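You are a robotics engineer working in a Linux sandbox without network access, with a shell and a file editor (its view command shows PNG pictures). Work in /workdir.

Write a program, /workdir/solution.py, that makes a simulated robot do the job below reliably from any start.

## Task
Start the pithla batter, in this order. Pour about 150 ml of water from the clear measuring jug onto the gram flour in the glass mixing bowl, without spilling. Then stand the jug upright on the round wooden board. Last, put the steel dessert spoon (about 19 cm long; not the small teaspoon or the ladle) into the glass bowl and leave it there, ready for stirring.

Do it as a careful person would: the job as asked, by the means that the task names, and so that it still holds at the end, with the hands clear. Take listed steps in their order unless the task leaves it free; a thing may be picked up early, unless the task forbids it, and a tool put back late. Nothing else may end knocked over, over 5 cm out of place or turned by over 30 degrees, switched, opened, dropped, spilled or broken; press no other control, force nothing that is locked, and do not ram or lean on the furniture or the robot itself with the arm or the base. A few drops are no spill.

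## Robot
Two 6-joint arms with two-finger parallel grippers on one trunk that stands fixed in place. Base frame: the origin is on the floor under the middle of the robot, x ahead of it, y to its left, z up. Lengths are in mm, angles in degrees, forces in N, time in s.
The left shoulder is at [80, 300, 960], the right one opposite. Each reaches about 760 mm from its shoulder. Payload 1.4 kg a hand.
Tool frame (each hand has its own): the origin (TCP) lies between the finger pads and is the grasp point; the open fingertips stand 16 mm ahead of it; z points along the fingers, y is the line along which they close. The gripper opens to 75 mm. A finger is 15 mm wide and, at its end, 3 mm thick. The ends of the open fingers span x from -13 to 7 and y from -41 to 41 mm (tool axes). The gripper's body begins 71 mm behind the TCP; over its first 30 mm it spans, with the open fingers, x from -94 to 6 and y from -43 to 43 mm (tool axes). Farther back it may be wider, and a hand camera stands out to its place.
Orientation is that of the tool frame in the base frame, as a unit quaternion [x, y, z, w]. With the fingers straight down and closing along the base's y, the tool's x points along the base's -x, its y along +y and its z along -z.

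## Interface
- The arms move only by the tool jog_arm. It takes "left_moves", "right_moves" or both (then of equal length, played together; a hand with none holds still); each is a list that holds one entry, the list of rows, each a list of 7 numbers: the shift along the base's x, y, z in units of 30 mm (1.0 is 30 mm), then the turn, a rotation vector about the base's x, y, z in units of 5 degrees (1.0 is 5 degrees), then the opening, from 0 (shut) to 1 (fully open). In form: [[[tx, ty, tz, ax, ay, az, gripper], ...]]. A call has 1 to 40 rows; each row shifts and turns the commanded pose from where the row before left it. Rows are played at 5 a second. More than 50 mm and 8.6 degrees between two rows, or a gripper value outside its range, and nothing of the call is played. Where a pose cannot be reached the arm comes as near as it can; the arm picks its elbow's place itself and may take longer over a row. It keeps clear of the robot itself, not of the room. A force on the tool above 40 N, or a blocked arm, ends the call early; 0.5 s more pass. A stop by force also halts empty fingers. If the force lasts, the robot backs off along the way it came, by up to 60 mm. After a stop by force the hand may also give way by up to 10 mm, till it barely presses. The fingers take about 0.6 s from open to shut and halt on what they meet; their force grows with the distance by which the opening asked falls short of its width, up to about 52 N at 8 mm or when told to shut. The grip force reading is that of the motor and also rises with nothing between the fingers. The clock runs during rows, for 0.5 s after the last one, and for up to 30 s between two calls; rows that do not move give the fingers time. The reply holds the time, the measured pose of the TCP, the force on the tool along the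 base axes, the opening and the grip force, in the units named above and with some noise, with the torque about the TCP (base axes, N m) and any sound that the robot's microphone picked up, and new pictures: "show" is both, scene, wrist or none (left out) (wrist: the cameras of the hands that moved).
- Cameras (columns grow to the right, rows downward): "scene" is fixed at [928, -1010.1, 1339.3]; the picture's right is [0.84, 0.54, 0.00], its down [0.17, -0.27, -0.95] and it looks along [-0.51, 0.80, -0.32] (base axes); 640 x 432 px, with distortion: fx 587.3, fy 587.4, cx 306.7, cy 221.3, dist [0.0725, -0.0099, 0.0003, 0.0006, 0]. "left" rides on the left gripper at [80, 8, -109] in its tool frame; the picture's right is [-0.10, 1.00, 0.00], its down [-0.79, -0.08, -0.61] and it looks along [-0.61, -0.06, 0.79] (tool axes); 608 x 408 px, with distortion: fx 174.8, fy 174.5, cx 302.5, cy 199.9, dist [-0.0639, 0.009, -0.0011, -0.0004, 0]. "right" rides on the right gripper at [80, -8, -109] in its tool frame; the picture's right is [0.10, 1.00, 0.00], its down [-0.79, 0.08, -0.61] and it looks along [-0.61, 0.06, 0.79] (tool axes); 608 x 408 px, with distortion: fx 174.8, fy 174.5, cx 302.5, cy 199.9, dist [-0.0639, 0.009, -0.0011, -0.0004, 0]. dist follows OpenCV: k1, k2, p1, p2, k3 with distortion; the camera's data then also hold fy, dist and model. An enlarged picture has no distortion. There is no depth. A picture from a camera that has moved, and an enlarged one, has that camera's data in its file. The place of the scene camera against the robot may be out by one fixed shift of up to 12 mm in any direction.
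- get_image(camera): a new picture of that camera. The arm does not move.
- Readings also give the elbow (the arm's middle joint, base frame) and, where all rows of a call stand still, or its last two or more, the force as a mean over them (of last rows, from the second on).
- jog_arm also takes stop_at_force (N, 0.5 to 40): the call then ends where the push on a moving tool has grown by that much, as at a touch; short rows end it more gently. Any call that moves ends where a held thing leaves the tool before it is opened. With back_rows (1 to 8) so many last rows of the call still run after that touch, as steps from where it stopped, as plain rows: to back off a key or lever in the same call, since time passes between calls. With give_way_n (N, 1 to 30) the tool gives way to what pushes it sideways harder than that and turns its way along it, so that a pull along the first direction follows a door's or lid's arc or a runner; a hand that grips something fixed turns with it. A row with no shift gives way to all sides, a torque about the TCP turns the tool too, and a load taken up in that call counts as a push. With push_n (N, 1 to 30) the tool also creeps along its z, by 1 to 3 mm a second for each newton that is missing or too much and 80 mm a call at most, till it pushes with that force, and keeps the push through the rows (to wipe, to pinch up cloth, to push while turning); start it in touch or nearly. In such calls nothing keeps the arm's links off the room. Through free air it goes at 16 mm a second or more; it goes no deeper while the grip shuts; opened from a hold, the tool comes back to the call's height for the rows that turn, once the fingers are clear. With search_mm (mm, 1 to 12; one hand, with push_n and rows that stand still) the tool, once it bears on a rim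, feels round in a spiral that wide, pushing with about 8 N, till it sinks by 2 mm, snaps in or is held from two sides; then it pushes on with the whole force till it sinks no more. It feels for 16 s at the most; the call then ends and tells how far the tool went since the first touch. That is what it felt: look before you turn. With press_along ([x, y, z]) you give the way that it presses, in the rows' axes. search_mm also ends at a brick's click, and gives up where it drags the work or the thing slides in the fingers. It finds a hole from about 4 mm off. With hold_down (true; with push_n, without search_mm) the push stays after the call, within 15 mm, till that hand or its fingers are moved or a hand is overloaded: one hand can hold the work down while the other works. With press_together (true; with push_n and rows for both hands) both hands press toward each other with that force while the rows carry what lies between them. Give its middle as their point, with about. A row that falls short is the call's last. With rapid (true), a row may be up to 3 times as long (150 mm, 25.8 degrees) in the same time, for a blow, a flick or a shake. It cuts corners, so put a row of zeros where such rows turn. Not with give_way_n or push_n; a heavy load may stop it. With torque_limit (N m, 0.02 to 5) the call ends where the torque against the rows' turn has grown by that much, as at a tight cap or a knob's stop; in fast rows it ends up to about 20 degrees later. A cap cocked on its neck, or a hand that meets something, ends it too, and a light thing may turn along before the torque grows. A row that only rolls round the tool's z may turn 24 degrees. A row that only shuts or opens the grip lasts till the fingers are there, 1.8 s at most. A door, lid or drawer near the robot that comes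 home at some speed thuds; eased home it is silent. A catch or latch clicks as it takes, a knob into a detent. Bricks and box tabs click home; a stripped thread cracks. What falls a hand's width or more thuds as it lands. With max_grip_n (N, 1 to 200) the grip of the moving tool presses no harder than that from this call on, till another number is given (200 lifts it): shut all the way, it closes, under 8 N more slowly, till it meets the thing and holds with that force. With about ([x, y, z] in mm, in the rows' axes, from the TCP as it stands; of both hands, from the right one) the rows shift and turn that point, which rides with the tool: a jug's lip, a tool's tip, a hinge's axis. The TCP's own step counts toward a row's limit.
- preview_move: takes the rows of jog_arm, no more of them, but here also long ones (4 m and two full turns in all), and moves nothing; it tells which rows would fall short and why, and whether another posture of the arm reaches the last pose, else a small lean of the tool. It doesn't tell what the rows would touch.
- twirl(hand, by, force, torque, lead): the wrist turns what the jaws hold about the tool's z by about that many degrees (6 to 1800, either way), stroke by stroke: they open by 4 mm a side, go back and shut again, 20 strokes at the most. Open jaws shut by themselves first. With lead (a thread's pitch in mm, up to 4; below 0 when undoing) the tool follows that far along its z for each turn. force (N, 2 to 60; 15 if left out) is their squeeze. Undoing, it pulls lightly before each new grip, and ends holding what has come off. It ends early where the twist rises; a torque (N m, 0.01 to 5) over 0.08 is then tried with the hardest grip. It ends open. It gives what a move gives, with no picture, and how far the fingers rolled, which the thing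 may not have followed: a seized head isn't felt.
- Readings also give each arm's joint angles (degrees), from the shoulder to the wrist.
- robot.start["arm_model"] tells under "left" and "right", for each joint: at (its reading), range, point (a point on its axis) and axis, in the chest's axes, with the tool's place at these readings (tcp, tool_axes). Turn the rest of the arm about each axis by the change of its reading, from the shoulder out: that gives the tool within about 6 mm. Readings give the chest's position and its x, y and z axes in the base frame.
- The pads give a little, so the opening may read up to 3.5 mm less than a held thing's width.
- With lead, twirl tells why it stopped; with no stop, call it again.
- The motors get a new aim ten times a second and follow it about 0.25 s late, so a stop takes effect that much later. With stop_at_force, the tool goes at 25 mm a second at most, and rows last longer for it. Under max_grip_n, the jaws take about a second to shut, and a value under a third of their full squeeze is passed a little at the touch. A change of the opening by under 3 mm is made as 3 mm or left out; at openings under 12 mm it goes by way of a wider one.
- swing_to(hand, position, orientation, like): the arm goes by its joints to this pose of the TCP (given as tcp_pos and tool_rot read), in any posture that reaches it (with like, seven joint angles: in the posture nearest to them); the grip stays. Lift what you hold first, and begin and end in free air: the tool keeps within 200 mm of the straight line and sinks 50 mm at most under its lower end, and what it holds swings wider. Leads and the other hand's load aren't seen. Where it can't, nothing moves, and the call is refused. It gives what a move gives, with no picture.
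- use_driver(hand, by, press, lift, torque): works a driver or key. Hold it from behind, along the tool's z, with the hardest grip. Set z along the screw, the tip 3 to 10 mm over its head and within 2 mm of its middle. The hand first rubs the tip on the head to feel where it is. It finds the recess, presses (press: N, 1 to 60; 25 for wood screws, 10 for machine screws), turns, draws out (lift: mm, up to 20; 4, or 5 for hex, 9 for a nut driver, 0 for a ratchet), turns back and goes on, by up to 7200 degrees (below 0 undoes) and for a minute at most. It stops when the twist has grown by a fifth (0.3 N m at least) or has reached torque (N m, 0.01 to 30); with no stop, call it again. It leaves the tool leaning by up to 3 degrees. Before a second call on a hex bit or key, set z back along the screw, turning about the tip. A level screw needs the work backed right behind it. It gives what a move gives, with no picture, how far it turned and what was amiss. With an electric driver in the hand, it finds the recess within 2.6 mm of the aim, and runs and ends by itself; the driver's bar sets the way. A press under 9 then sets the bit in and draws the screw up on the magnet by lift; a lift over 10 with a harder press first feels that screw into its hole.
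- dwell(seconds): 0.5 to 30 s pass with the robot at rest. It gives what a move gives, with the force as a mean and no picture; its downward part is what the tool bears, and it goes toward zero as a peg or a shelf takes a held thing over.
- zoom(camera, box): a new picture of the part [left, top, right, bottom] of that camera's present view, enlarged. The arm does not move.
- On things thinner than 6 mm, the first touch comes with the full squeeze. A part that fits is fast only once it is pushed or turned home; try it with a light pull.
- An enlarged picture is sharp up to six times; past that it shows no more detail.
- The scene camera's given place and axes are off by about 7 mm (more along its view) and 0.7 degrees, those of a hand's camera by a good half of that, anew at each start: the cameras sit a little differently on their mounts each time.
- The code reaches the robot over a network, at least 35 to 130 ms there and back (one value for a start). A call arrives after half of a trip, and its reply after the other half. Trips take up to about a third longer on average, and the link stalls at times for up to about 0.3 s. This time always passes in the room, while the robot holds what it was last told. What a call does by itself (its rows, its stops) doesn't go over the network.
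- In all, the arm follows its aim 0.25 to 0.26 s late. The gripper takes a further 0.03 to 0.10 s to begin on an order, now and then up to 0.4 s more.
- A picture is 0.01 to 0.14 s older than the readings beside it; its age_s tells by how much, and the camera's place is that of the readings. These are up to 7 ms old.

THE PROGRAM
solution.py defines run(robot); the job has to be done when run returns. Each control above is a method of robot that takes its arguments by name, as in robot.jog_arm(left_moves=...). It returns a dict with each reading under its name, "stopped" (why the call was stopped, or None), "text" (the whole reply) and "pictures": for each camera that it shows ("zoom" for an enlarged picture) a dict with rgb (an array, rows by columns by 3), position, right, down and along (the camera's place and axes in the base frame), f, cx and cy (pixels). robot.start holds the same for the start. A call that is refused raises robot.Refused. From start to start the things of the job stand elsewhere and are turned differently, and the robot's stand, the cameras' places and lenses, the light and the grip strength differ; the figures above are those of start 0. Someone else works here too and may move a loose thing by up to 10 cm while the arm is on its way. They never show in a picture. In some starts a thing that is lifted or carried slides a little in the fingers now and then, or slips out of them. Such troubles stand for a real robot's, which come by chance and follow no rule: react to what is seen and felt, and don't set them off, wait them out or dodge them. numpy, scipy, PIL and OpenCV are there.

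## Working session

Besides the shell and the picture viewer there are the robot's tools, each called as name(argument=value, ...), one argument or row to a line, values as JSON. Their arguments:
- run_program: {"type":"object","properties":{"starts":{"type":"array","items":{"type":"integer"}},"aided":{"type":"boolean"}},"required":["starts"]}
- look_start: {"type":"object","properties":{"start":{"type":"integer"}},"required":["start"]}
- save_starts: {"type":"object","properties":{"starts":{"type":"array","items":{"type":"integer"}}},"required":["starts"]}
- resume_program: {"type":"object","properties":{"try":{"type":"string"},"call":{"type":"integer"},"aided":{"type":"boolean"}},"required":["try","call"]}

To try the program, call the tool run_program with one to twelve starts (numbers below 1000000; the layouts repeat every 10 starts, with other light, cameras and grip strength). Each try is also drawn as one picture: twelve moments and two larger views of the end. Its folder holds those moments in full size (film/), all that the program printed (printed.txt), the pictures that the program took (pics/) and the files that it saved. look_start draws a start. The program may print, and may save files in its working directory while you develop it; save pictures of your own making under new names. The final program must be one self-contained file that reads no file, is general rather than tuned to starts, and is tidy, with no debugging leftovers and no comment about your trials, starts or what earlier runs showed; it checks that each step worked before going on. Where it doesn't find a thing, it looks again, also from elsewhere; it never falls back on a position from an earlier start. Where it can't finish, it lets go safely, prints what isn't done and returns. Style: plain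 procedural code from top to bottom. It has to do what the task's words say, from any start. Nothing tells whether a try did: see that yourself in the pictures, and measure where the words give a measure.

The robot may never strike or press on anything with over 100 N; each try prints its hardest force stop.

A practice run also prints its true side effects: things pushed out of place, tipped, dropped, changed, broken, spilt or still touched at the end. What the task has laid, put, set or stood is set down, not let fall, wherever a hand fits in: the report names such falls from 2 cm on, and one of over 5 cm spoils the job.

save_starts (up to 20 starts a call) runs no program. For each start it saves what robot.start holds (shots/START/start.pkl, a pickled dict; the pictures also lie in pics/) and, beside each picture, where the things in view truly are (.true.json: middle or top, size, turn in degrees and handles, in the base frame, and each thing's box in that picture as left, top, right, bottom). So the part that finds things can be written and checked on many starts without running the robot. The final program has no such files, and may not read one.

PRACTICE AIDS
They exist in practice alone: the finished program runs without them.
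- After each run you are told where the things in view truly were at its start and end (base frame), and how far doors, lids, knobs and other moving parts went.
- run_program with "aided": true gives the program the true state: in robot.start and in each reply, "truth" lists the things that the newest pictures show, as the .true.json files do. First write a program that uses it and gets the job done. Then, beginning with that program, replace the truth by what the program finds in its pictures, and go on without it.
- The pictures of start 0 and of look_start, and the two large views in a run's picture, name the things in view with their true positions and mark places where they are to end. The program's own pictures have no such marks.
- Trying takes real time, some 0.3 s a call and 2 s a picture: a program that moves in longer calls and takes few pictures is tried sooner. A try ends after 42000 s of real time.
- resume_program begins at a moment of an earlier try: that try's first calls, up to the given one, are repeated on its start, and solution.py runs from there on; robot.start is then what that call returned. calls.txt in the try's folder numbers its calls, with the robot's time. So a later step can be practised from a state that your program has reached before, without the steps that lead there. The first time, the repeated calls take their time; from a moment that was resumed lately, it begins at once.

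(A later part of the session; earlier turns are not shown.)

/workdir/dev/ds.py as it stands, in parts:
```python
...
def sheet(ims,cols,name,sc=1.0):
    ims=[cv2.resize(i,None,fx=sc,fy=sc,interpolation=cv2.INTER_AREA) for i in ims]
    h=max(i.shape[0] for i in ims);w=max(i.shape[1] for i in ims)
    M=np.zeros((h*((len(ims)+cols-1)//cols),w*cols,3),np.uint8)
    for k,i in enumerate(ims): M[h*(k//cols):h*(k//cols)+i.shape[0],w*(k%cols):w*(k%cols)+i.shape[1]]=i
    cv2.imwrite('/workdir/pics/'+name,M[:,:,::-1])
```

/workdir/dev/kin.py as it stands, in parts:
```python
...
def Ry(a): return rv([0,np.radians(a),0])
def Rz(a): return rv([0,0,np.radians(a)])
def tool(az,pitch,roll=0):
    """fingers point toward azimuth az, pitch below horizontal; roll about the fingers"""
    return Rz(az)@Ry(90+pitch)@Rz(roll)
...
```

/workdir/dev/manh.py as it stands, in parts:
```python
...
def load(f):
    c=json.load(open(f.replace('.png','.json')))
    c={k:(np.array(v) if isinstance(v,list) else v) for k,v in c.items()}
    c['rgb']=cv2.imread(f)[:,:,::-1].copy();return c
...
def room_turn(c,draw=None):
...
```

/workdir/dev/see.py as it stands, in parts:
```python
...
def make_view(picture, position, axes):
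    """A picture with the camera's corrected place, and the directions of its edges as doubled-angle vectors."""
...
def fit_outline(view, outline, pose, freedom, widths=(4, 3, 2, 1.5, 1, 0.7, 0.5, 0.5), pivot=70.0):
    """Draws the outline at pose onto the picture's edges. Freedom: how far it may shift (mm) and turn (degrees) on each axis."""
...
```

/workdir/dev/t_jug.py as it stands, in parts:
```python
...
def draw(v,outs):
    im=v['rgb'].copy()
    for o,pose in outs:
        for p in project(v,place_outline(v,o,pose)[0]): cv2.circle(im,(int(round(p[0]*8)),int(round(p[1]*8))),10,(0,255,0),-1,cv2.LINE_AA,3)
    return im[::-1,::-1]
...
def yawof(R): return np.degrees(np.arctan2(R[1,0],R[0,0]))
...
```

```bash
cd /workdir/dev; cat see.py; cat kin.py; cat lib.py
```

```text
import cv2
import numpy as np
from scipy.spatial.transform import Rotation
from kin import rv as turn_by, Rx, Ry, Rz

COUNTER = 850.0
UP = np.array([0.0, 0.0, 1.0])
JUG_RIM, JUG_FLOOR = 144.0, 3.9
BOWL_RIM, BOWL_RADIUS = 80.0, 92.0
BOARD_TOP, BOARD_RADIUS = 22.0, 115.0
YAWS = np.arange(0, 360, 4.0)
TICKS = (20.2, 36.0, 51.1, 65.9, 79.7, 93.2, 106.2, 119.0)


def unit(v):
    return v / np.linalg.norm(v, axis=-1, keepdims=True)


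def room_turn(picture):
    """The rotation vector that makes the straight edges in a wide picture level, square and plumb, and its weight matrix."""
    focal, middle = 260.0, np.array([550.0, 360.0])
    lens = np.array([[picture["f"], 0, picture["cx"]], [0, picture["fy"], picture["cy"]], [0, 0, 1]])
    flat = np.array([[focal, 0, middle[0]], [0, focal, middle[1]], [0, 0, 1]])
    map_x, map_y = cv2.initUndistortRectifyMap(lens, np.array(picture["dist"], float), None, flat, (1100, 720), cv2.CV_32FC1)
    grey = cv2.cvtColor(np.ascontiguousarray(picture["rgb"]), cv2.COLOR_RGB2GRAY).astype(np.float32)
    grey = np.clip(255 * (grey / max(np.percentile(grey, 98), 1)) ** 0.7, 0, 255).astype(np.uint8)
    straight = cv2.remap(grey, map_x, map_y, cv2.INTER_CUBIC, borderMode=cv2.BORDER_REPLICATE)
    lines = cv2.createLineSegmentDetector(cv2.LSD_REFINE_STD, 0.8, 0.6, 1.0).detect(straight)[0]
    if lines is None:
        return np.zeros(3), np.zeros((3, 3))
    ends = np.concatenate([(lines.reshape(-1, 2, 2) - middle) / focal, np.ones((len(lines), 2, 1))], 2)
    mid = ends.mean(1)
    length = focal * np.linalg.norm(ends[:, 0] - ends[:, 1], axis=1)
    col, row = (mid[:, :2] * focal + middle).astype(int).clip(0, [1099, 719]).T
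    inside = (np.abs(map_x[row, col] - grey.shape[1] / 2) < grey.shape[1] / 2 - 4) & (np.abs(map_y[row, col] - grey.shape[0] / 2) < grey.shape[0] / 2 - 4)
    on_gripper = (mid[:, 1] > -0.25) & (np.abs(mid[:, 0] - 0.03) < np.minimum(0.95, 0.67 + mid[:, 1]))
    keep = (length > 18) & inside & ~on_gripper
    axes = np.stack([picture["right"], picture["down"], picture["along"]])
    normal = unit(np.cross(ends[keep, 0], ends[keep, 1])) @ axes
    reach = np.sqrt(np.maximum(1 - (unit(mid[keep]) @ axes) ** 2, 0.05))
    length = length[keep]
    noise = np.radians(0.25) + 0.6 / length
    steps = np.radians(np.arange(-9, 9.1, 1.5))
    trials = np.stack(np.meshgrid(steps, steps, steps), -1).reshape(-1, 3)
    misfit = np.abs(np.einsum("kij,nj->kni", Rotation.from_rotvec(trials).as_matrix(), normal) / reach).min(2)
    votes = (np.exp(-0.5 * (misfit / (noise + np.radians(0.6))) ** 2) * length).sum(1)
    turn = trials[np.argmax(votes * np.exp(-4 * (trials ** 2).sum(1)))]
    each, prior = np.arange(len(length)), np.eye(3) / np.radians(4) ** 2
    for slack in (0.8, 0.4, 0.2, 0, 0, 0):
        turned = normal @ turn_by(turn).T
        axis = np.abs(turned / reach).argmin(1)
        miss, spread = (turned / reach)[each, axis], noise + np.radians(slack)
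        weight = 1 / spread ** 2 / (1 + (miss / spread) ** 2 / 2) ** 3
        slope = np.cross(turned, np.eye(3)[axis]) / reach[each, axis][:, None]
        sureness = slope.T @ (slope * weight[:, None])
        turn = turn - np.linalg.solve(sureness + prior, slope.T @ (weight * miss) + prior @ turn)
    return turn, sureness


def make_view(picture, position, axes):
    """A picture with the camera's corrected place, and the directions of its edges as doubled-angle vectors."""
    image = np.sqrt(cv2.GaussianBlur(picture["rgb"].astype(np.float32), (0, 0), 1.0) + 8)
    gx, gy = cv2.Sobel(image, cv2.CV_32F, 1, 0), cv2.Sobel(image, cv2.CV_32F, 0, 1)
    energy = (gx * gx + gy * gy).sum(2)
    edges = np.dstack([(gx * gx - gy * gy).sum(2), (2 * gx * gy).sum(2)]) / (energy + 3 * np.percentile(energy, 40) + 0.3)[..., None]
    return {"rgb": picture["rgb"], "edges": edges.astype(np.float32), "position": position, "axes": axes,
            "f": picture["f"], "fy": picture.get("fy", picture["f"]), "cx": picture["cx"], "cy": picture["cy"], "dist": picture.get("dist")}


def project(view, points):
    local = (points - view["position"]) @ view["axes"]
    depth = np.maximum(local[..., 2], 1e-3)
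    x, y = np.clip(local[..., 0] / depth, -3, 3), np.clip(local[..., 1] / depth, -3, 3)
    if view["dist"] is not None:
        k1, k2, p1, p2, _ = view["dist"]
        r2 = x * x + y * y
        gain = 1 + k1 * r2 + k2 * r2 * r2
        x, y = x * gain + 2 * p1 * x * y + p2 * (r2 + 2 * x * x), y * gain + p1 * (r2 + 2 * y * y) + 2 * p2 * x * y
    return np.stack([view["f"] * x + view["cx"], view["fy"] * y + view["cy"]], -1)


def sample(image, pixels):
    flat = pixels.reshape(-1, 2).astype(np.float32)
    padded = np.concatenate([flat, np.zeros((-len(flat) % 1024, 2), np.float32)]).reshape(-1, 1024, 2)
    values = cv2.remap(image, padded, None, cv2.INTER_LINEAR)
    return values.reshape((-1,) + image.shape[2:])[:len(flat)].reshape(pixels.shape[:-1] + image.shape[2:])


def edge_match(edges, pixels, along):
    """How well (-1 to 1) the picture's edges at these pixels run in the given directions."""
    found = sample(edges, pixels)
    return found[..., 0] * (along[..., 1] ** 2 - along[..., 0] ** 2) - 2 * found[..., 1] * along[..., 0] * along[..., 1]


def outline_match(view, points, tangents, blur=0.0):
    edges = cv2.GaussianBlur(view["edges"], (0, 0), blur) if blur > 0.3 else view["edges"]
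    pixels = project(view, points)
    return edge_match(edges, pixels, unit(project(view, points + tangents) - pixels + 1e-9))


def pixels_per_mm(view, point):
    return view["f"] / max((point - view["position"]) @ view["axes"][:, 2], 1.0)


def curve(points):
    """Points and tangents of a line through the given points."""
    return np.stack([points, unit(np.gradient(points, axis=-2))], -2)


def arc(radius, height, first=0.0, last=360.0, count=48):
    angle = np.radians(first + (last - first) * (np.arange(count) + 0.5) / count)
    return curve(np.stack(np.broadcast_arrays(radius * np.cos(angle), radius * np.sin(angle), height), -1))


def jug_wall(height):
    return 50.5 + 0.059 * height


def jug_body(eye, count=16):
    """The jug's two sides and the near half of its foot as seen from eye, in the jug's frame (x toward the handle)."""
    facing = np.degrees(np.arctan2(eye[1], eye[0]))
    half = np.degrees(np.arccos(min(jug_wall(eye[2]) / max(np.hypot(eye[0], eye[1]), 1), 0.95)))
    heights = np.linspace(6, 112, count)
    sides = [curve(np.outer(jug_wall(heights), Rz(facing + side * half)[:, 0]) + np.outer(heights, UP)) for side in (-1, 1)]
    return np.concatenate(sides + [arc(49.5, 2.2, facing - half, facing + half, count + 4)])


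def jug_rim(count=72):
    from_spout = np.abs(360 * (np.arange(count) + 0.5) / count - 180)
    return arc(58.6 + 11.7 * np.exp(-(from_spout / 18.3) ** 2), JUG_RIM, count=count)


def jug_handle(eye):
    """The outline of the hook-shaped handle, a flat bar, as seen from eye."""
    spine = np.array([[x, 0, z] for x, z in [(64, 132.5), (71, 132.5), (79, 132.5), (86, 130), (92, 123.5), (95.7, 115.5)]
                      + list(zip(np.linspace(95.7, 93, 10), np.linspace(105, 35, 10)))])
    along = unit(np.gradient(spine, axis=0))
    across = unit(np.cross(along, eye - spine))
    flat = np.cross(along, [0, 1, 0])
    wide, thick = 11.0 * across[:, 1:2], 5.5 * (across * flat).sum(1, keepdims=True)
    offset = (wide * [0, 11.0, 0] + 5.5 * thick * flat) / np.hypot(wide, thick)
    angle = np.radians(np.linspace(20, 160, 5))[:, None]
    end = spine[-1] + offset[-1] * np.cos(angle) - 10 * UP * np.sin(angle)
    return np.concatenate([curve(spine + offset), curve(spine - offset), curve(end)])


def jug_ticks():
    return np.concatenate([arc(jug_wall(z), z, -111.5, -94 if k % 2 else -101.5, 5 if k % 2 else 3) for k, z in enumerate(TICKS)])


def jug_outline(eye):
    return np.concatenate([jug_rim(), jug_body(eye, 20), jug_handle(eye), jug_ticks()])


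def bowl_outline(eye):
    return np.concatenate([arc(91.0, 78.0), arc(85.0, 79.0)])


def board_outline(eye):
    facing = np.degrees(np.arctan2(eye[1], eye[0]))
    return np.concatenate([arc(113.5, 21.0, facing + 80, facing + 280, 36), arc(114.0, 1.0, facing - 70, facing + 70, 20)])


def place_outline(view, outline, pose):
    position, frame = pose
    shape = outline((view["position"] - position) @ frame)
    return position + shape[:, 0] @ frame.T, shape[:, 1] @ frame.T


def fit_outline(view, outline, pose, freedom, widths=(4, 3, 2, 1.5, 1, 0.7, 0.5, 0.5), pivot=70.0):
    """Draws the outline at pose onto the picture's edges. Freedom: how far it may shift (mm) and turn (degrees) on each axis."""
    position, frame = pose
    spread = np.concatenate([freedom[:3], np.radians(freedom[3:])]) + 1e-6
    moved = np.zeros(6)
    for width in widths:
        points, tangents = place_outline(view, outline, (position, frame))
        centre = position + pivot * frame[:, 2]
        pixels = project(view, points)
        along = unit(project(view, points + tangents) - pixels + 1e-9)
        normal = along[:, ::-1] * [-1, 1]
        pull = np.stack([((project(view, points + axis) - pixels) * normal).sum(1) for axis in np.eye(3)], 1)
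        slope = np.concatenate([pull, np.cross(points - centre, pull)], 1)
        sigma = max(width * pixels_per_mm(view, centre), 1.2)
        offsets = np.linspace(-3.5, 3.5, 43) * sigma
        profile = np.maximum(edge_match(view["edges"], pixels[:, None] + offsets[:, None] * normal[:, None], along[:, None]), 0) ** 3
        step = np.zeros(6)
        for _ in range(6):
            support = profile * np.exp(-0.5 * ((offsets - (slope @ step)[:, None]) / sigma) ** 2)
            total = support.sum(1) + 1e-9
            weight = total / (total + 2.0) / sigma ** 2
            step = np.linalg.solve(slope.T @ (slope * weight[:, None]) + np.diag(spread ** -2),
                                   slope.T @ (weight * (support @ offsets) / total) - moved / spread ** 2)
        moved += step
        frame = turn_by(step[3:]) @ frame
        position = centre + step[:3] - pivot * frame[:, 2]
    return (position, frame), outline_match(view, *place_outline(view, outline, (position, frame))).mean()


def grid_around(centre, half_x, half_y, step):
    x, y = np.meshgrid(np.arange(-half_x, half_x + 1e-6, step), np.arange(-half_y, half_y + 1e-6, step))
    return np.stack([x.ravel() + centre[0], y.ravel() + centre[1], np.full(x.size, COUNTER)], 1)


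def round_match(view, outline, places, blur_mm):
    """How well a round thing's outline matches when it stands at each of the places."""
    middle = places.mean(0)
    to_eye = view["position"] - places
    shape = outline(np.array([np.linalg.norm((view["position"] - middle)[:2]), 0, to_eye[0, 2]]))
    frames = Rotation.from_rotvec(np.outer(np.arctan2(to_eye[:, 1], to_eye[:, 0]), UP)).as_matrix().transpose(0, 2, 1)
    return outline_match(view, places[:, None] + shape[:, 0] @ frames, shape[:, 1] @ frames, blur_mm * pixels_per_mm(view, middle)).mean(1)


def best_places(places, scores, count, apart):
    chosen, scores = [], scores.copy()
    for _ in range(count):
        chosen.append(places[scores.argmax()])
        scores[np.linalg.norm(places - chosen[-1], axis=1) < apart] = -np.inf
    return chosen


def redness(view):
    """Thin red print, 0 to 1."""
    image = cv2.GaussianBlur(view["rgb"].astype(np.float32), (0, 0), 1.0)
    red = (image[..., 0] - image[..., 1] - np.abs(image[..., 1] - image[..., 2])) / (image.sum(2) + 60)
    return np.clip((np.minimum(red, cv2.morphologyEx(red, cv2.MORPH_TOPHAT, np.ones((11, 11), np.uint8))) - 0.008) / 0.03, 0, 1)


def jug_print():
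    """Points on the red scale and its numbers."""
    numbers = [arc(jug_wall(z), z + rise, -91, -77.5, 3) for z in TICKS[1::2] for rise in (-1.5, 1.5)]
    return np.concatenate([jug_ticks()] + numbers)[:, 0]


def jug_round(eye):
    return np.concatenate([arc(58.6, JUG_RIM, count=48), jug_body(eye, 12)])


def jug_place(view, places):
    """Where among the places the jug stands, whichever way it is turned, and how well it matches."""
    scores = round_match(view, jug_round, places, 1.8)
    fits = [fit_outline(view, jug_round, (place, np.eye(3)), (8, 8, 6, 0.3, 0.3, 0), (3, 2, 1.5, 1, 0.7)) for place in best_places(places, scores, 5, 10)]
    (place, _), score = max(fits, key=lambda fit: fit[1])
    return place, score


def jug_turn_votes(view, place):
    """For each of YAWS, the evidence of spout, handle and red scale that the handle points that way."""
    scale, votes = pixels_per_mm(view, place + 70 * UP), []
    edges = cv2.GaussianBlur(view["edges"], (0, 0), 0.5 * scale)
    red = cv2.GaussianBlur(cv2.dilate(redness(view), np.ones((3, 3), np.uint8)), (0, 0), 0.7 * scale)
    marks, each = jug_print(), np.arange(72)
    spout = np.abs(each - 35.5) < 5
    for yaw in YAWS:
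        pose, _ = fit_outline(view, lambda eye: np.concatenate([jug_rim(), jug_body(eye, 10)]), (place, Rz(yaw)), (3, 3, 3, 0.3, 0.3, 0), (1.5, 0.8))
        points, tangents = place_outline(view, lambda eye: np.concatenate([jug_rim(), jug_handle(eye)]), pose)
        pixels = project(view, points)
        match = edge_match(edges, pixels, unit(project(view, points + tangents) - pixels + 1e-9))
        votes.append([match[:72].mean(), match[:72][spout].mean(), match[72:].mean(), sample(red, project(view, pose[0] + marks @ pose[1].T)).mean()])
    return np.array(votes)
import numpy as np
from scipy.spatial.transform import Rotation as Rot
def rv(v): return Rot.from_rotvec(v).as_matrix()
def Rx(a): return rv([np.radians(a),0,0])
def Ry(a): return rv([0,np.radians(a),0])
def Rz(a): return rv([0,0,np.radians(a)])
def tool(az,pitch,roll=0):
    """fingers point toward azimuth az, pitch below horizontal; roll about the fingers"""
    return Rz(az)@Ry(90+pitch)@Rz(roll)
def fk(model,q,chest=np.array([0,0,960.])):
    R=np.eye(3);p=np.zeros(3);pts=[];axs=[]
    for i in range(7):
        a=np.array(model['axis'][i]);c=np.array(model['point'][i])
        pts.append(R@c+p+chest);axs.append(R@a)
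        if np.linalg.norm(a)<.5: continue
        Ri=rv(a/np.linalg.norm(a)*np.radians(q[i]-model['at'][i]))
        p=p+R@(c-Ri@c);R=R@Ri
    T=Rot.from_matrix(np.array(model['tool_axes']).T).as_matrix()
    return R@np.array(model['tcp'])+p+chest,R@T,np.array(pts),np.array(axs)
L1=264.0;L2=252.2;L3=73.8;L4=166.6;OFF=43.2
LIM=np.array([[-148,173],[-88,118],[2,175],[-88,88],[2,178],[-118,118]],float)
def ik(hand,p,R):
    """returns q(6), margin (deg; negative = unreachable)"""
    s=1 if hand=='left' else -1
    W=p-OFF*R[:,0]-L4*R[:,2]
    dx,dy=W[0]-60,W[1]-300*s
    az=np.arctan2(dy,dx);u=np.array([np.cos(az),np.sin(az),0]);n=np.array([-u[1],u[0],0])
    z=R[:,2];side=np.arcsin(np.clip(z@n,-1,1));pit=np.arctan2(-z[2],z@u)
    r=np.hypot(dx,dy)-20-L3*np.cos(pit);h=W[2]-960+L3*np.sin(pit)
    D=np.hypot(r,h);c=(D*D-L1*L1-L2*L2)/(2*L1*L2)
    if c>1: return None,-(D-L1-L2)-1
    bend=np.arccos(max(c,-1))
    a1=np.arctan2(r,h)-np.arctan2(L2*np.sin(bend),L1+L2*np.cos(bend))
    q2=np.degrees(a1);q3=np.degrees(bend)+13.76;q4=np.degrees(pit)+90-q2-q3
    d=np.cos(pit)*u-np.sin(pit)*np.array([0,0,1.]);x0=np.cross(n,d);y0=np.cross(z,x0)
    roll=np.degrees(np.arctan2(R[:,0]@y0,R[:,0]@x0))
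    q=np.array([-s*np.degrees(az),q2,q3,q4,90+s*np.degrees(side),-s*roll])
    m=min(np.min(q-LIM[:,0]),np.min(LIM[:,1]-q),np.degrees(bend))
    return q,m
def fk6(hand,q):
    s=1 if hand=='left' else -1
    az=-s*q[0];a1=np.radians(q[1]);a2=a1+np.radians(q[2]-13.76);pit=q[1]+q[2]+q[3]-90
    r=20+L1*np.sin(a1)+L2*np.sin(a2)+L3*np.cos(np.radians(pit));h=L1*np.cos(a1)+L2*np.cos(a2)-L3*np.sin(np.radians(pit))
    R=Rz(az)@Ry(90+pit)@Rx(-s*(q[4]-90))@Rz(-s*q[5])
    return np.array([60,300*s,960])+Rz(az)@[r,0,h]+OFF*R[:,0]+L4*R[:,2],R
if __name__=='__main__':
    import pickle
    d=pickle.load(open('../shots/5/start.pkl','rb'))
    rng=np.random.default_rng(0)
    for hand in ['left','right']:
        for k in range(4):
            q=np.array([rng.uniform(-50,50),rng.uniform(0,50),0,rng.uniform(40,120),rng.uniform(-60,60),rng.uniform(30,150),rng.uniform(-100,100)])
            p,R,_,_=fk(d['arm_model'][hand],q)
            print(hand,np.round(np.delete(q,2),1),np.round(ik(hand,p,R)[0]-np.delete(q,2),2))
    print(tool(0,90).round(2))

    q=np.array([10,20,80,30,120,40.])
    for h in ('left','right'): print(ik(h,*fk6(h,q)))
import numpy as np, pickle, cv2
from kin import *
def log(*a):
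    with open('log.txt','a') as f: print(*a,file=f)
def start_no():
    import os
    return int(os.getcwd().split('start')[-1])
class Arm:
    def __init__(s,robot,hand):
        s.robot=robot;s.hand=hand;s.r=robot.start
        s.p,s.R=s.meas();s.g=1.0
    def meas(s):
        return np.array(s.r[s.hand+'_tcp_pos'],float),Rot.from_quat(s.r[s.hand+'_tool_rot']).as_matrix()
    def q(s): return np.array(s.r[s.hand+'_joint angles'])
    def path(s,poses,g=None,hold=0,**kw):
        if g is not None: s.g=g
        rows=[];p,R=s.meas()
        for P,Q in poses:
            rows.append([*((P-p)/30),*(np.degrees(Rot.from_matrix(Q@R.T).as_rotvec())/5),s.g]);p,R=P,Q
        rows+=[[0,0,0,0,0,0,s.g]]*hold
        for i in range(0,len(rows),40):
            s.r=s.robot.jog_arm(**{s.hand+'_moves':[[[float(x) for x in r] for r in rows[i:i+40]]]},**kw)
            if s.r['stopped']:
                log('STOPPED',s.r['stopped']);break
        if poses: s.p,s.R=p,R
        extra=[l for l in s.r['text'].split('\n') if not l.startswith(('time','left','right','chest'))]
        if extra: log('TEXT',extra)
        return s.r
    def wait(s,n,g=None,**kw): return s.path([],g,n,**kw)
    def go(s,P=None,Q=None,g=None,step=30,turn=6,hold=0,**kw):
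        p,R=s.meas()
        P=s.p if P is None else np.array(P,float);Q=s.R if Q is None else Q
        w=Rot.from_matrix(Q@R.T).as_rotvec()
        n=int(max(1,np.ceil(np.linalg.norm(P-p)/step),np.ceil(np.degrees(np.linalg.norm(w))/turn)))
        poses=[(p+(P-p)*k/n,rv(w*k/n)@R) for k in range(1,n+1)]
        m=min(ik(s.hand,*x)[1] for x in poses)
        if m<0: log('UNREACHABLE',m,P)
        return s.path(poses,g,hold,**kw)
    def jgo(s,P,Q,g=None,step=30,turn=6,hold=0,**kw):
        q0=ik(s.hand,*s.meas())[0];q1,m=ik(s.hand,np.array(P,float),Q)
        assert m>0,(m,P)
        n=1
        while True:
            ps=[fk6(s.hand,q0+(q1-q0)*k/n) for k in range(n+1)]
            if all(np.linalg.norm(a[0]-b[0])<step and np.degrees(Rot.from_matrix(a[1]@b[1].T).magnitude())<turn for a,b in zip(ps,ps[1:])): break
            n+=1
        return s.path(ps[1:],g,hold,**kw)
    def err(s):
        p,R=s.meas()
        return (p-s.p).round(1),np.degrees(Rot.from_matrix(R@s.R.T).as_rotvec()).round(1)
def proj(c,P):
    d=np.atleast_2d(P)-c['position'];z=d@c['along'];x=d@c['right']/z;y=d@c['down']/z
    k=c.get('dist')
    if k is not None:
        r2=x*x+y*y;f=1+k[0]*r2+k[1]*r2*r2+k[4]*r2**3
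        x,y=x*f+2*k[2]*x*y+k[3]*(r2+2*x*x),y*f+k[2]*(r2+2*y*y)+2*k[3]*x*y
    return np.stack([c['f']*x+c['cx'],c.get('fy',c['f'])*y+c['cy']],-1)
def thing(r,name):
    for t in r['truth']:
        if t['name']==name: return t
def zoom_at(robot,cam,c,P,rad):
    P=np.array(P,float)
    uv=proj(c,P)[0];h=rad*c['f']/np.linalg.norm(P-c['position'])
    H,W=c['rgb'].shape[:2];w=h*W/H
    box=[max(0,uv[0]-w),max(0,uv[1]-h),min(W,uv[0]+w),min(H,uv[1]+h)]
    return robot.zoom(camera=cam,box=[int(b) for b in box])
def variant():
    import os
    n=int(open('/workdir/dev/count').read());open('/workdir/dev/count','w').write(str(n+1));return n
def jug_truth(r):
    t=thing(r,'measuring jug')
    return np.array(t['centre'])-Rz(t['yaw'])@[13.5,0,72],Rz(t['yaw'])
def look_pose(hand,T,dist,elev,daz=0,off=13):
    s=1 if hand=='left' else -1
    az=np.degrees(np.arctan2(T[1]-300*s,T[0]-60))+daz
    C=np.array(T,float)-tool(az,elev)[:,2]*dist
    Q=tool(az,elev+off)
    return C-Q@[80,8*s,-109],Q
```

```bash
cd /workdir/dev; cat ds.py t_jug.py t_off.py feas.py mont.py last.sh; nproc; free -g; ls ../runs/007_start11 ../runs/007_start11/pics; cat ../tab.py
```

```text
import pickle,glob,numpy as np,cv2
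def data(pat='008'):
    for f in sorted(glob.glob(f'/workdir/runs/{pat}*/data.pkl')):
        s=int(f.split('start')[1].split('/')[0])
        for d in pickle.load(open(f,'rb')):
            d['start']=s;yield d
def sheet(ims,cols,name,sc=1.0):
    ims=[cv2.resize(i,None,fx=sc,fy=sc,interpolation=cv2.INTER_AREA) for i in ims]
    h=max(i.shape[0] for i in ims);w=max(i.shape[1] for i in ims)
    M=np.zeros((h*((len(ims)+cols-1)//cols),w*cols,3),np.uint8)
    for k,i in enumerate(ims): M[h*(k//cols):h*(k//cols)+i.shape[0],w*(k%cols):w*(k%cols)+i.shape[1]]=i
    cv2.imwrite('/workdir/pics/'+name,M[:,:,::-1])
from see import *; from ds import *; import time,sys
np.set_printoptions(precision=1,suppress=True,linewidth=170)
def views(d):
    c=d['wide'];w,H=room_turn(c);A=turn_by(w)@np.stack([c['right'],c['down'],c['along']],1)
    return w,[make_view(z,c['position'],A) for z in d['zooms']],make_view(c,c['position'],A)
def draw(v,outs):
    im=v['rgb'].copy()
    for o,pose in outs:
        for p in project(v,place_outline(v,o,pose)[0]): cv2.circle(im,(int(round(p[0]*8)),int(round(p[1]*8))),10,(0,255,0),-1,cv2.LINE_AA,3)
    return im[::-1,::-1]
def jugT(d):
    t=d['truth']['measuring jug'];return np.array(t['centre'])-Rz(t['yaw'])@[13.5,0,72],t['yaw']
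def yawof(R): return np.degrees(np.arctan2(R[1,0],R[0,0]))
if __name__=='__main__':
  ims=[]
  for d in data():
    if d['tag'] not in ('surveyR','jugR0','jugR1','jugL0'): continue
    w,vs,wv=views(d);v=vs[-1];A,yaw=jugT(d);t=time.time()
    f=jug_in_view(v,A,100,100);(p,R),s=f[0]
    other=max([x[1] for x in f if abs((yawof(x[0][1])-yawof(R)+180)%360-180)>15]+[0])
    print(d['start'],d['tag'],np.degrees(w),'dp',p-A,'dyaw %.0f'%((yawof(R)-yaw+180)%360-180),'s %.2f %.2f'%(s,other),'%.1fs'%(time.time()-t))
    if d['tag']=='jugR1': ims.append(draw(v,[(jug_outline,(p,R))]))
  sheet(ims,3,'m.png',0.8)
from t_jug import *
from kin import *
D={}
for d in data():
    w,H=room_turn(d['wide']);D.setdefault((d['start'],d['hand']),[]).append((d['tag'],w,H,d['q'],d['tcp']))
def basis(hand,q,R):
    s=1 if hand=='left' else -1;az=-s*q[0];n=Rz(az)[:,1];z=R[:,2]
    return np.stack([UP,n,unit(np.cross(n,z)),z],1)
for k,L in D.items():
    Hs=np.eye(4)*1e-3;b=np.zeros(4)
    Bs=[basis(k[1],q,t[1]) for _,w,H,q,t in L]
    x=np.linalg.solve(sum(B.T@B for B in Bs)+np.eye(4)*.02,sum(B.T@l[1] for B,l in zip(Bs,L)))
    r=np.degrees([l[1]-B@x for B,l in zip(Bs,L)])
    print(k,np.degrees(x),'res',np.linalg.norm(r,axis=1),'sd',np.degrees([np.linalg.eigvalsh(l[2])[0]**-.5 for l in L]).max().round(2))
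from kin import *
TIP=np.array([-71,0,144.])
def vol(th):
    # volume held at tilt th about the spout tip
    g=np.arange(-75,60,1.)+.5;X,Y,Z=np.meshgrid(g,np.arange(-59,60,1.),np.arange(3.5,144,1.),indexing='ij',sparse=True)
    psi=np.degrees(np.abs(np.arctan2(Y,-X)))
    r=48.5+.059*Z+13.5*np.clip(1-psi/36,0,1)**1.5*np.clip((Z-112)/32,0,1)**1.5
    ins=np.hypot(X,Y)<r
    return [((ins&((X+70)*np.sin(np.radians(t))+(Z-144.5)*np.cos(np.radians(t))<0)).sum()/1000).round() for t in th]
if __name__=='__main__':
    th=np.arange(45,90,5);print(dict(zip(th.tolist(),map(int,vol(th)))))
    G={'D20':(np.array([94,-3,68.]),tool(90,20)),'D30':(np.array([94,-6,60.]),tool(90,30)),'B40':(Rz(-35)@[57,0,130.],tool(62,40))}
    for name,(Gp,GR) in G.items():
      for hand in ['right','left']:
        print(name,hand,'  x=',*range(400,720,50))
        for y in range(400,-200,-75):
            row=[]
            for x in range(400,720,50):
                best=(-99,0)
                for f in range(40,200,10):
                    m=99
                    for t in (0,30,55,78):
                        JR=Rz(f+180)@Ry(-t)
                        low=145*np.cos(np.radians(t+9))
                        tip=np.array([x,y,max(985,(955 if t>25 else 900)+low)])-Rz(f)@[25 if t>40 else 60 if t>25 else 110,0,0]
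                        m=min(m,ik(hand,tip+JR@(Gp-TIP),JR@GR)[1])
                    best=max(best,(m,f))
                row.append('%3d/%3d'%best if best[0]>0 else '   .   ')
            print('%5d'%y,*row)
import sys
from PIL import Image, ImageDraw
out=sys.argv[1];cols=int(sys.argv[2]);fs=sys.argv[3:]
sc=1.0
if fs[0].startswith('x'): sc=float(fs[0][1:]);fs=fs[1:]
ims=[Image.open(f).convert('RGB') for f in fs]
ims=[i.resize((int(i.width*sc),int(i.height*sc)),Image.LANCZOS) if sc!=1 else i for i in ims]
w=max(i.width for i in ims);h=max(i.height for i in ims)
M=Image.new('RGB',(w*cols,h*((len(ims)+cols-1)//cols)))
for k,(i,f) in enumerate(zip(ims,fs)):
    ImageDraw.Draw(i).text((2,2),'/'.join(f.split('/')[-3:]).replace('/pics','')[-34:],fill=(255,255,0))
    M.paste(i,(w*(k%cols),h*(k//cols)))
M.save('/workdir/pics/'+out)
ls -d /workdir/runs/* | sort | tail -${1:-1}
2
               total        used        free      shared  buff/cache   available
Mem:               3           0           3           0           0           3
Swap:              0           0           0
../runs/007_start11:
calls.txt
film
film.png
log.txt
pics
printed.txt
solution.py

../runs/007_start11/pics:
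000_left.json
000_left.png
000_right.json
000_right.png
000_scene.json
000_scene.png
001_scene.json
001_scene.png
004_right.json
004_right.png
006_right.json
006_right.png
006_scene.json
006_scene.png
008_right.json
008_right.png
008_scene.json
008_scene.png
009_zoom.json
009_zoom.png
011_right.json
011_right.png
011_scene.json
011_scene.png
012_zoom.json
012_zoom.png
014_right.json
014_right.png
014_scene.json
014_scene.png
015_zoom.json
015_zoom.png
017_right.json
017_right.png
017_scene.json
017_scene.png
018_zoom.json
018_zoom.png
020_right.json
020_right.png
020_scene.json
020_scene.png
021_zoom.json
021_zoom.png
024_right.json
024_right.png
024_scene.json
024_scene.png
025_zoom.json
025_zoom.png
027_right.json
027_right.png
027_scene.json
027_scene.png
028_zoom.json
028_zoom.png
import json,glob,pickle,numpy as np,sys,os
for s in sorted(int(x) for x in os.listdir('shots')):
    th={}
    for c in ['scene','left','right']:
        for t in json.load(open(f'shots/{s}/pics/000_{c}.true.json'))['things']:
            th.setdefault(t['name'],t)
    d=pickle.load(open(f'shots/{s}/start.pkl','rb'))
    print('==',s,'L',d['left_tcp_pos'],'R',d['right_tcp_pos'],'chest',d['chest position'],'cam',d['scene']['position'] if 'scene' in d else d['pictures']['scene']['position'])
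    for n in ['measuring jug','glass mixing bowl','round rolling board','spoon','teaspoon']:
        t=th.get(n)
        if t: print('   ',n,t['centre'],t['size'],t['yaw'],t['foot_top_z'],t.get('handles'))
    print('   other',[(n,t['centre']) for n,t in th.items() if n not in ['measuring jug','glass mixing bowl','round rolling board','spoon','teaspoon']])
```

View /workdir/start0/pics/000_scene.png

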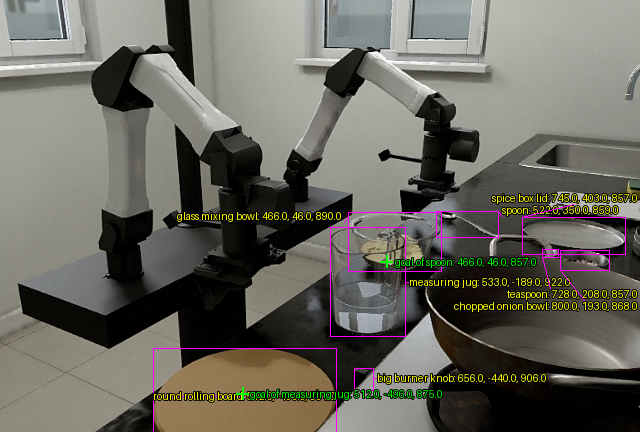

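```bash
cd /workdir; cat runs/007_start11/solution.py; cat runs/007_start11/log.txt | cut -c1-200; P=runs/007_start11/pics; python3 dev/mont.py m.png 3 x0.8 $P/014_right.png $P/015_zoom.png $P/014_scene.png $P/024_right.png $P/025_zoom.png $P/024_scene.png
```

```text
import sys; sys.path.insert(0,'/workdir/dev')
from lib import *
def run(robot):
    v={21:0,11:1,6:2}[start_no()]
    r=robot.get_image(camera='scene')
    A,RJ=jug_truth(r)
    a=Arm(robot,'right')
    if v==0:   # handle, radial closing
        Gp=np.array([94,-3,68.]);GR=tool(90,20);back=GR[:,2]*70;g=0.45
    elif v==1: # rim beside the handle
        Gp=Rz(-35)@[57,0,130.];GR=tool(55,40);back=tool(55,60)[:,2]*55;g=0.45
    else:      # handle, lateral closing
        Gp=np.array([94,0,95.]);GR=tool(180,30);back=GR[:,2]*50;g=0.7
    P=A+RJ@Gp;Q=RJ@GR
    log(v,ik('right',P,Q))
    a.go(a.p+[-40,0,120])
    a.jgo(P-RJ@back+[0,0,30],Q,g=g)
    r=a.go(P-RJ@back,hold=1,show='wrist');log(a.err())
    r=a.go(P,step=10,hold=1,show='both');log(a.err(),thing(r,'measuring jug')['centre'])
    r=a.wait(5,g=0);log(a.err(),r['right_grip_width'],r['right_gripper_force'])
    def show(tag):
        r=a.wait(2,show='both');t=thing(r,'measuring jug');p,R=a.meas()
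        JR=R@GR.T;Jp=p-JR@Gp
        log(tag,'err',*a.err(),'w',r['right_grip_width'],'F',r['right_ft_force'],r['right_wrist_torque'],'exp',(Jp+JR@[13.5,0,72]).round(),'tilt',np.degrees(np.arccos(JR[2,2])).round(1),'| true',t['centre'],t['yaw'],t['tilt'],t.get('handles'))
        zoom_at(robot,'right',r['pictures']['right'],Jp+JR@[0,0,72],100)
    show('closed')
    a.go(P+[0,0,40],step=5);show('lifted')
    a.wait(15);show('later')
    for th in (20,45):
        JR=RJ@Ry(-th);a.go(P+[-th,-th,40+th*1.5],JR@GR,step=10,turn=2);show(th)
    a.go(P+[0,0,40],Q,step=10,turn=2);show('back')
    a.go(P,step=5);show('down')
    a.wait(4,g=g);a.go(P-RJ@back,step=10)
1 (array([ 34.71678213,  43.34662592,  53.7027019 ,  49.07737615,
       129.26843243,  43.31614631]), np.float64(38.922623853695534))
(array([  2.1,   2.7, -10.2]), array([-0.9,  0.8, -0.2]))
(array([-1.5, -0.5,  1. ]), array([ 0.1, -0.4, -0.3])) [582.0, -15.0, 922.0]
(array([1.5, 5.8, 6.3]), array([ 2.4, -1.3, -0.1])) 5.9 50.7
closed err [1.5 5.9 6.4] [ 2.3 -1.3 -0.2] w 5.9 F [0.8, 1.3, 0.8] [0.26, 0.18, -0.01] exp [585.  -7. 931.] tilt 2.6 | true [577.0, -9.0, 925.0] -65.0 2 [[611.0, -82.0, 936.0]]
lifted err [-12.   -8.4 -21.1] [-3.1  4.8  1. ] w 5.5 F [-5.1, -4.5, -7.0] [-0.05, -0.04, -0.01] exp [564. -26. 937.] tilt 5.7 | true [556.0, -30.0, 931.0] -63.0 10 [[592.0, -100.0, 946.0]]
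later err [-11.8  -8.5 -21.1] [-3.1  4.8  1. ] w 5.5 F [-4.7, -3.1, -6.4] [-0.05, -0.05, 0.0] exp [565. -26. 937.] tilt 5.7 | true [556.0, -30.0, 931.0] -63.0 10 [[593.0, -100.0, 946.0]]
20 err [  5.5   3.1 -17.6] [-0.5  2.4  2.1] w 5.5 F [5.6, 6.4, -1.5] [-0.02, 0.13, 0.03] exp [569. -53. 965.] tilt 20.0 | true [563.0, -59.0, 960.0] -61.0 26 [[599.0, -120.0, 999.0]]
45 err [11.3  1.9  5.7] [-1.2 -2.   3.7] w 5.5 F [4.8, 4.4, -3.4] [0.11, 0.21, 0.06] exp [ 563. -106. 1030.] tilt 46.7 | true [560.0, -111.0, 1033.0] -57.0 53 [[586.0, -147.0, 1100.0]]
back err [-18.3  -8.5   4.3] [-3.4  3.3 -3.7] w 5.5 F [2.8, 1.0, -4.0] [-0.24, 0.1, 0.01] exp [563. -28. 963.] tilt 4.7 | true [553.0, -31.0, 956.0] -68.0 10 [[584.0, -104.0, 973.0]]
down err [ 1.2 -2.2 10.5] [ 1.4 -1.8 -0.7] w 5.5 F [5.0, 3.6, -0.1] [-0.04, 0.19, 0.0] exp [586. -16. 934.] tilt 2.3 | true [577.0, -20.0, 927.0] -66.0 5 [[610.0, -92.0, 941.0]]
```

View /workdir/pics/m.png

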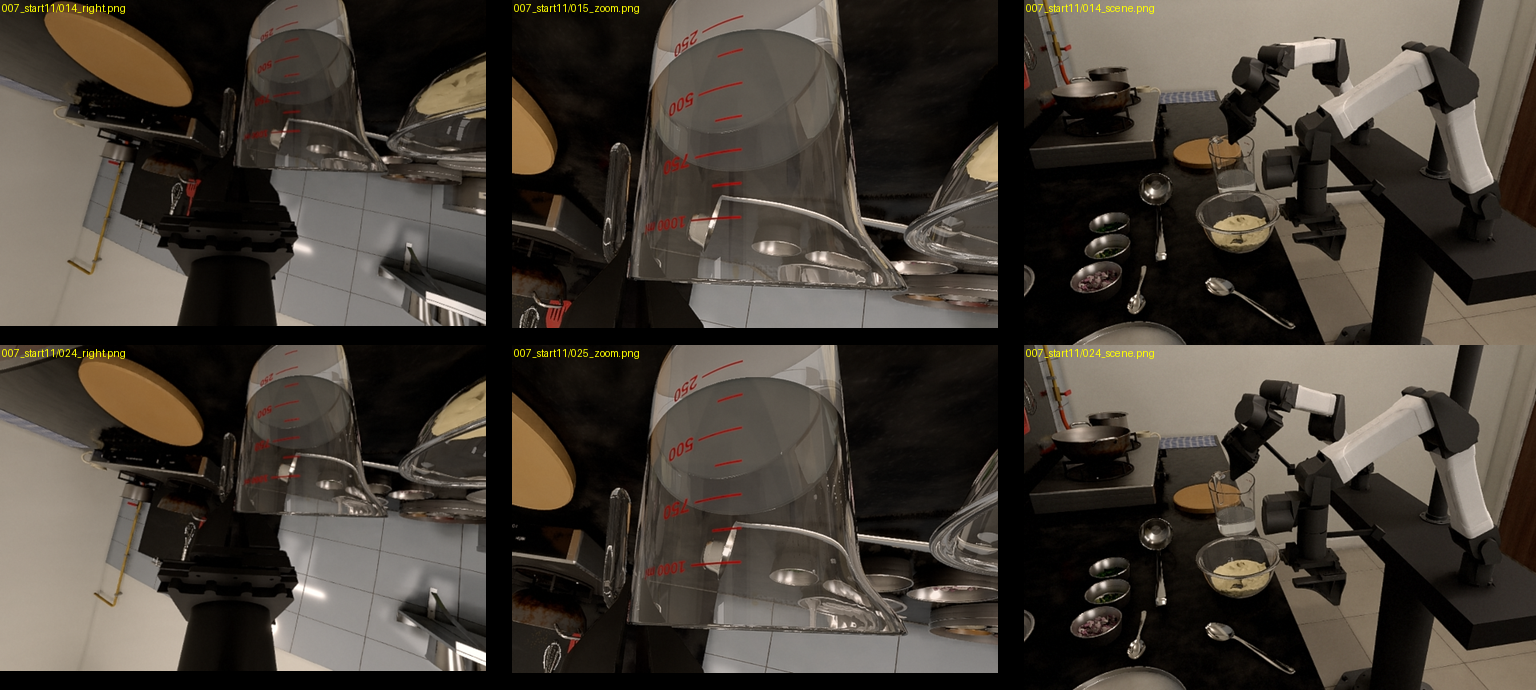

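```bash
cd /workdir/dev; cat manh.py | head -30; cat > t_hand.py <<'E'
from t_jug import *
from manh import load
from kin import *
import json
P='/workdir/runs/007_start11/pics/'
ims=[]
for a,b in (('011','012'),('014','015'),('017','018'),('020','021'),('024','025')):
    c=load(P+a+'_right.png');z=load(P+b+'_zoom.png')
    w,H=room_turn(c)
    M=np.array([[0.10,1.0,0.0],[-0.79,0.08,-0.61],[-0.61,0.06,0.79]]).T
    M=Rot.from_matrix(M).as_matrix()
    v=make_view(c,np.array([80,-8,-109.]),M);vz=make_view(z,np.array([80,-8,-109.]),M)
    best=None
    for az in (40,47,55,62):
        GR=tool(az,40);Gp=Rz(-35)@[57,0,130.]
        pose=(-GR.T@Gp,GR.T)
        f=fit_outline(v,jug_outline,pose,(8,8,8,5,5,5),(6,4,3,2,1.5,1))
        f=fit_outline(vz,jug_outline,f[0],(3,3,3,2,2,2),(1.5,1,.7,.5,.5))
        if best is None or f[1]>best[1]: best=f
    (p,R),s=best
    T=-R.T@p;Q=R.T
    A=turn_by(w)@np.stack([c['right'],c['down'],c['along']],1)@M.T@R
    print(a,np.degrees(w),'score %.2f'%s,'TCP in jug r,th,z',np.array([np.hypot(*T[:2]),np.degrees(np.arctan2(T[1],T[0])),T[2]]),'az,pitch,roll',Rot.from_matrix(Q@Ry(-90)).as_euler('ZYX',degrees=True),'tilt %.1f yaw %.1f'%(np.degrees(np.arccos(A[2,2])),yawof(A)))
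    ims.append(draw(vz,[(jug_outline,(p,R))]))
sheet(ims[1:],2,'m.png')
E
python3 t_hand.py; cat ../runs/007_start11/pics/014_right.json; python3 -c "
import pickle;d=pickle.load(open('../shots/5/start.pkl','rb'));print(d.keys());print(d['text']);print({k:v for k,v in d['pictures']['right'].items() if k!='rgb'})"
```

```text
import json,cv2,numpy as np,glob,sys
from lib import *
def load(f):
    c=json.load(open(f.replace('.png','.json')))
    c={k:(np.array(v) if isinstance(v,list) else v) for k,v in c.items()}
    c['rgb']=cv2.imread(f)[:,:,::-1].copy();return c
def axes(c): return np.stack([c['right'],c['down'],c['along']],1)
def room_turn(c,draw=None):
    K=np.array([[c['f'],0,c['cx']],[0,c['fy'],c['cy']],[0,0,1]])
    F=260.;W,H=1100,720
    N=np.array([[F,0,W/2],[0,F,H/2],[0,0,1]])
    mx,my=cv2.initUndistortRectifyMap(K,np.array(c['dist'],float),None,N,(W,H),cv2.CV_32FC1)
    g=cv2.cvtColor(c['rgb'],cv2.COLOR_RGB2GRAY).astype(np.float32)
    g=np.clip(255*(g/np.percentile(g,98))**0.7,0,255).astype(np.uint8)
    u=cv2.remap(g,mx,my,cv2.INTER_CUBIC,borderMode=cv2.BORDER_REPLICATE)
    seg=cv2.createLineSegmentDetector(cv2.LSD_REFINE_STD,0.8,0.6,1.0).detect(u)[0][:,0]
    a=np.c_[(seg[:,:2]-[W/2,H/2])/F,np.ones(len(seg))];b=np.c_[(seg[:,2:]-[W/2,H/2])/F,np.ones(len(seg))]
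    ln=np.linalg.norm(a-b,axis=1)*F;m=(a+b)/2
    mi=((seg[:,:2]+seg[:,2:])/2).astype(int).clip(0,[W-1,H-1]);sx=mx[mi[:,1],mi[:,0]];sy=my[mi[:,1],mi[:,0]]
    h,w=g.shape
    hand=(m[:,1]>-0.25)&(np.abs(m[:,0]-0.03)<np.minimum(0.95,0.42+(m[:,1]+0.25)*1.0))
    ok=(ln>18)&~hand&(sx>3)&(sx<w-4)&(sy>3)&(sy<h-4)
    a,b,ln,m,seg=a[ok],b[ok],ln[ok],m[ok],seg[ok]
    A=axes(c);n=np.cross(a,b);n/=np.linalg.norm(n,axis=1)[:,None];n=n@A.T;m=m/np.linalg.norm(m,axis=1)[:,None]@A.T
    sig=np.radians(0.25)+0.6/ln
    def resid(w):
        R=rv(w);return (n@R.T)/np.sqrt(np.maximum(1-(m@R.T)**2,0.05))
    best=None
    G=np.radians(np.arange(-7.5,7.6,1.5));Ws=np.stack(np.meshgrid(G,G,G),-1).reshape(-1,3)
    Rs=Rot.from_rotvec(Ws).as_matrix()
011 [-3.4  1.9  4.4] score 0.71 TCP in jug r,th,z [ 51.8 -43.9 133.1] az,pitch,roll [49.9 41.1  2.4] tilt 10.4 yaw -63.5
014 [-3.5  2.   4.5] score 0.71 TCP in jug r,th,z [ 51.8 -43.8 133.2] az,pitch,roll [49.9 41.1  2.4] tilt 10.5 yaw -63.3
017 [-4.2  3.   3.4] score 0.72 TCP in jug r,th,z [ 51.9 -42.9 132.9] az,pitch,roll [50.1 41.2  2.8] tilt 26.2 yaw -60.4
020 [-5.6  2.5  1.8] score 0.70 TCP in jug r,th,z [ 52.7 -42.9 132.9] az,pitch,roll [50.9 41.3  3. ] tilt 53.8 yaw -56.9
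024 [-3.6  2.5  4.6] score 0.71 TCP in jug r,th,z [ 51.8 -43.4 133. ] az,pitch,roll [49.8 41.2  2.6] tilt 10.5 yaw -67.6
{"position": [418.7, -23.5, 1014.6], "right": [0.2723, 0.9507, -0.1487], "down": [0.1419, 0.1132, 0.9834], "along": [0.9517, -0.2888, -0.104], "f": 174.8, "cx": 302.5, "cy": 199.9, "fy": 174.5, "dist": [-0.0639, 0.009, -0.0011, -0.0004, 0], "model": "radial", "age_s": 0.043}dict_keys(['stopped', 'text', 'time', 'left_tcp_pos', 'left_tool_rot', 'left_ft_force', 'left_wrist_torque', 'left_grip_width', 'left_gripper_force', 'left_joint angles', 'left_elbow', 'right_tcp_pos', 'right_tool_rot', 'right_ft_force', 'right_wrist_torque', 'right_grip_width', 'right_gripper_force', 'right_joint angles', 'right_elbow', 'chest position', 'chest axes', 'pictures', 'arm_model'])
time: 0.0
left_tcp_pos: [375.5, 405.3, 886.8]
left_tool_rot: [0.001, 1.0, -0.006, -0.005]
left_ft_force: [-0.8, 0.0, 0.0]
left_wrist_torque: [-0.02, 0.02, 0.01]
left_grip_width: 74.9
left_gripper_force: 0.1
left_joint angles: [-16.6, 26.0, 0.0, 94.0, 60.8, 89.5, -16.6]
left_elbow: [190.1, 338.9, 1197.1]
right_tcp_pos: [307.3, -299.0, 884.2]
right_tool_rot: [-0.002, 1.0, 0.003, 0.003]
right_ft_force: [-0.1, 0.4, 0.2]
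right_wrist_torque: [-0.01, 0.02, 0.04]
right_grip_width: 74.9
right_gripper_force: 0.1
right_joint angles: [0.0, 8.0, 0.0, 118.3, 53.4, 89.6, -0.2]
right_elbow: [116.9, -300.2, 1220.8]
chest position: [0.0, 0.1, 960.0]
chest axes: [[1.0, 0.0, 0.0], [0.0, 1.0, 0.0], [0.0, 0.0, 1.0]]
{'position': array([ 225.4, -307.7,  993.3]), 'right': array([-0.0996,  0.995 ,  0.0078]), 'down': array([0.783 , 0.0735, 0.6177]), 'along': array([ 0.614 ,  0.0677, -0.7864]), 'f': 174.8, 'cx': 302.5, 'cy': 199.9, 'fy': 174.5, 'dist': array([-0.0639,  0.009 , -0.0011, -0.0004,  0.    ]), 'model': 'radial', 'age_s': 0.046}
```

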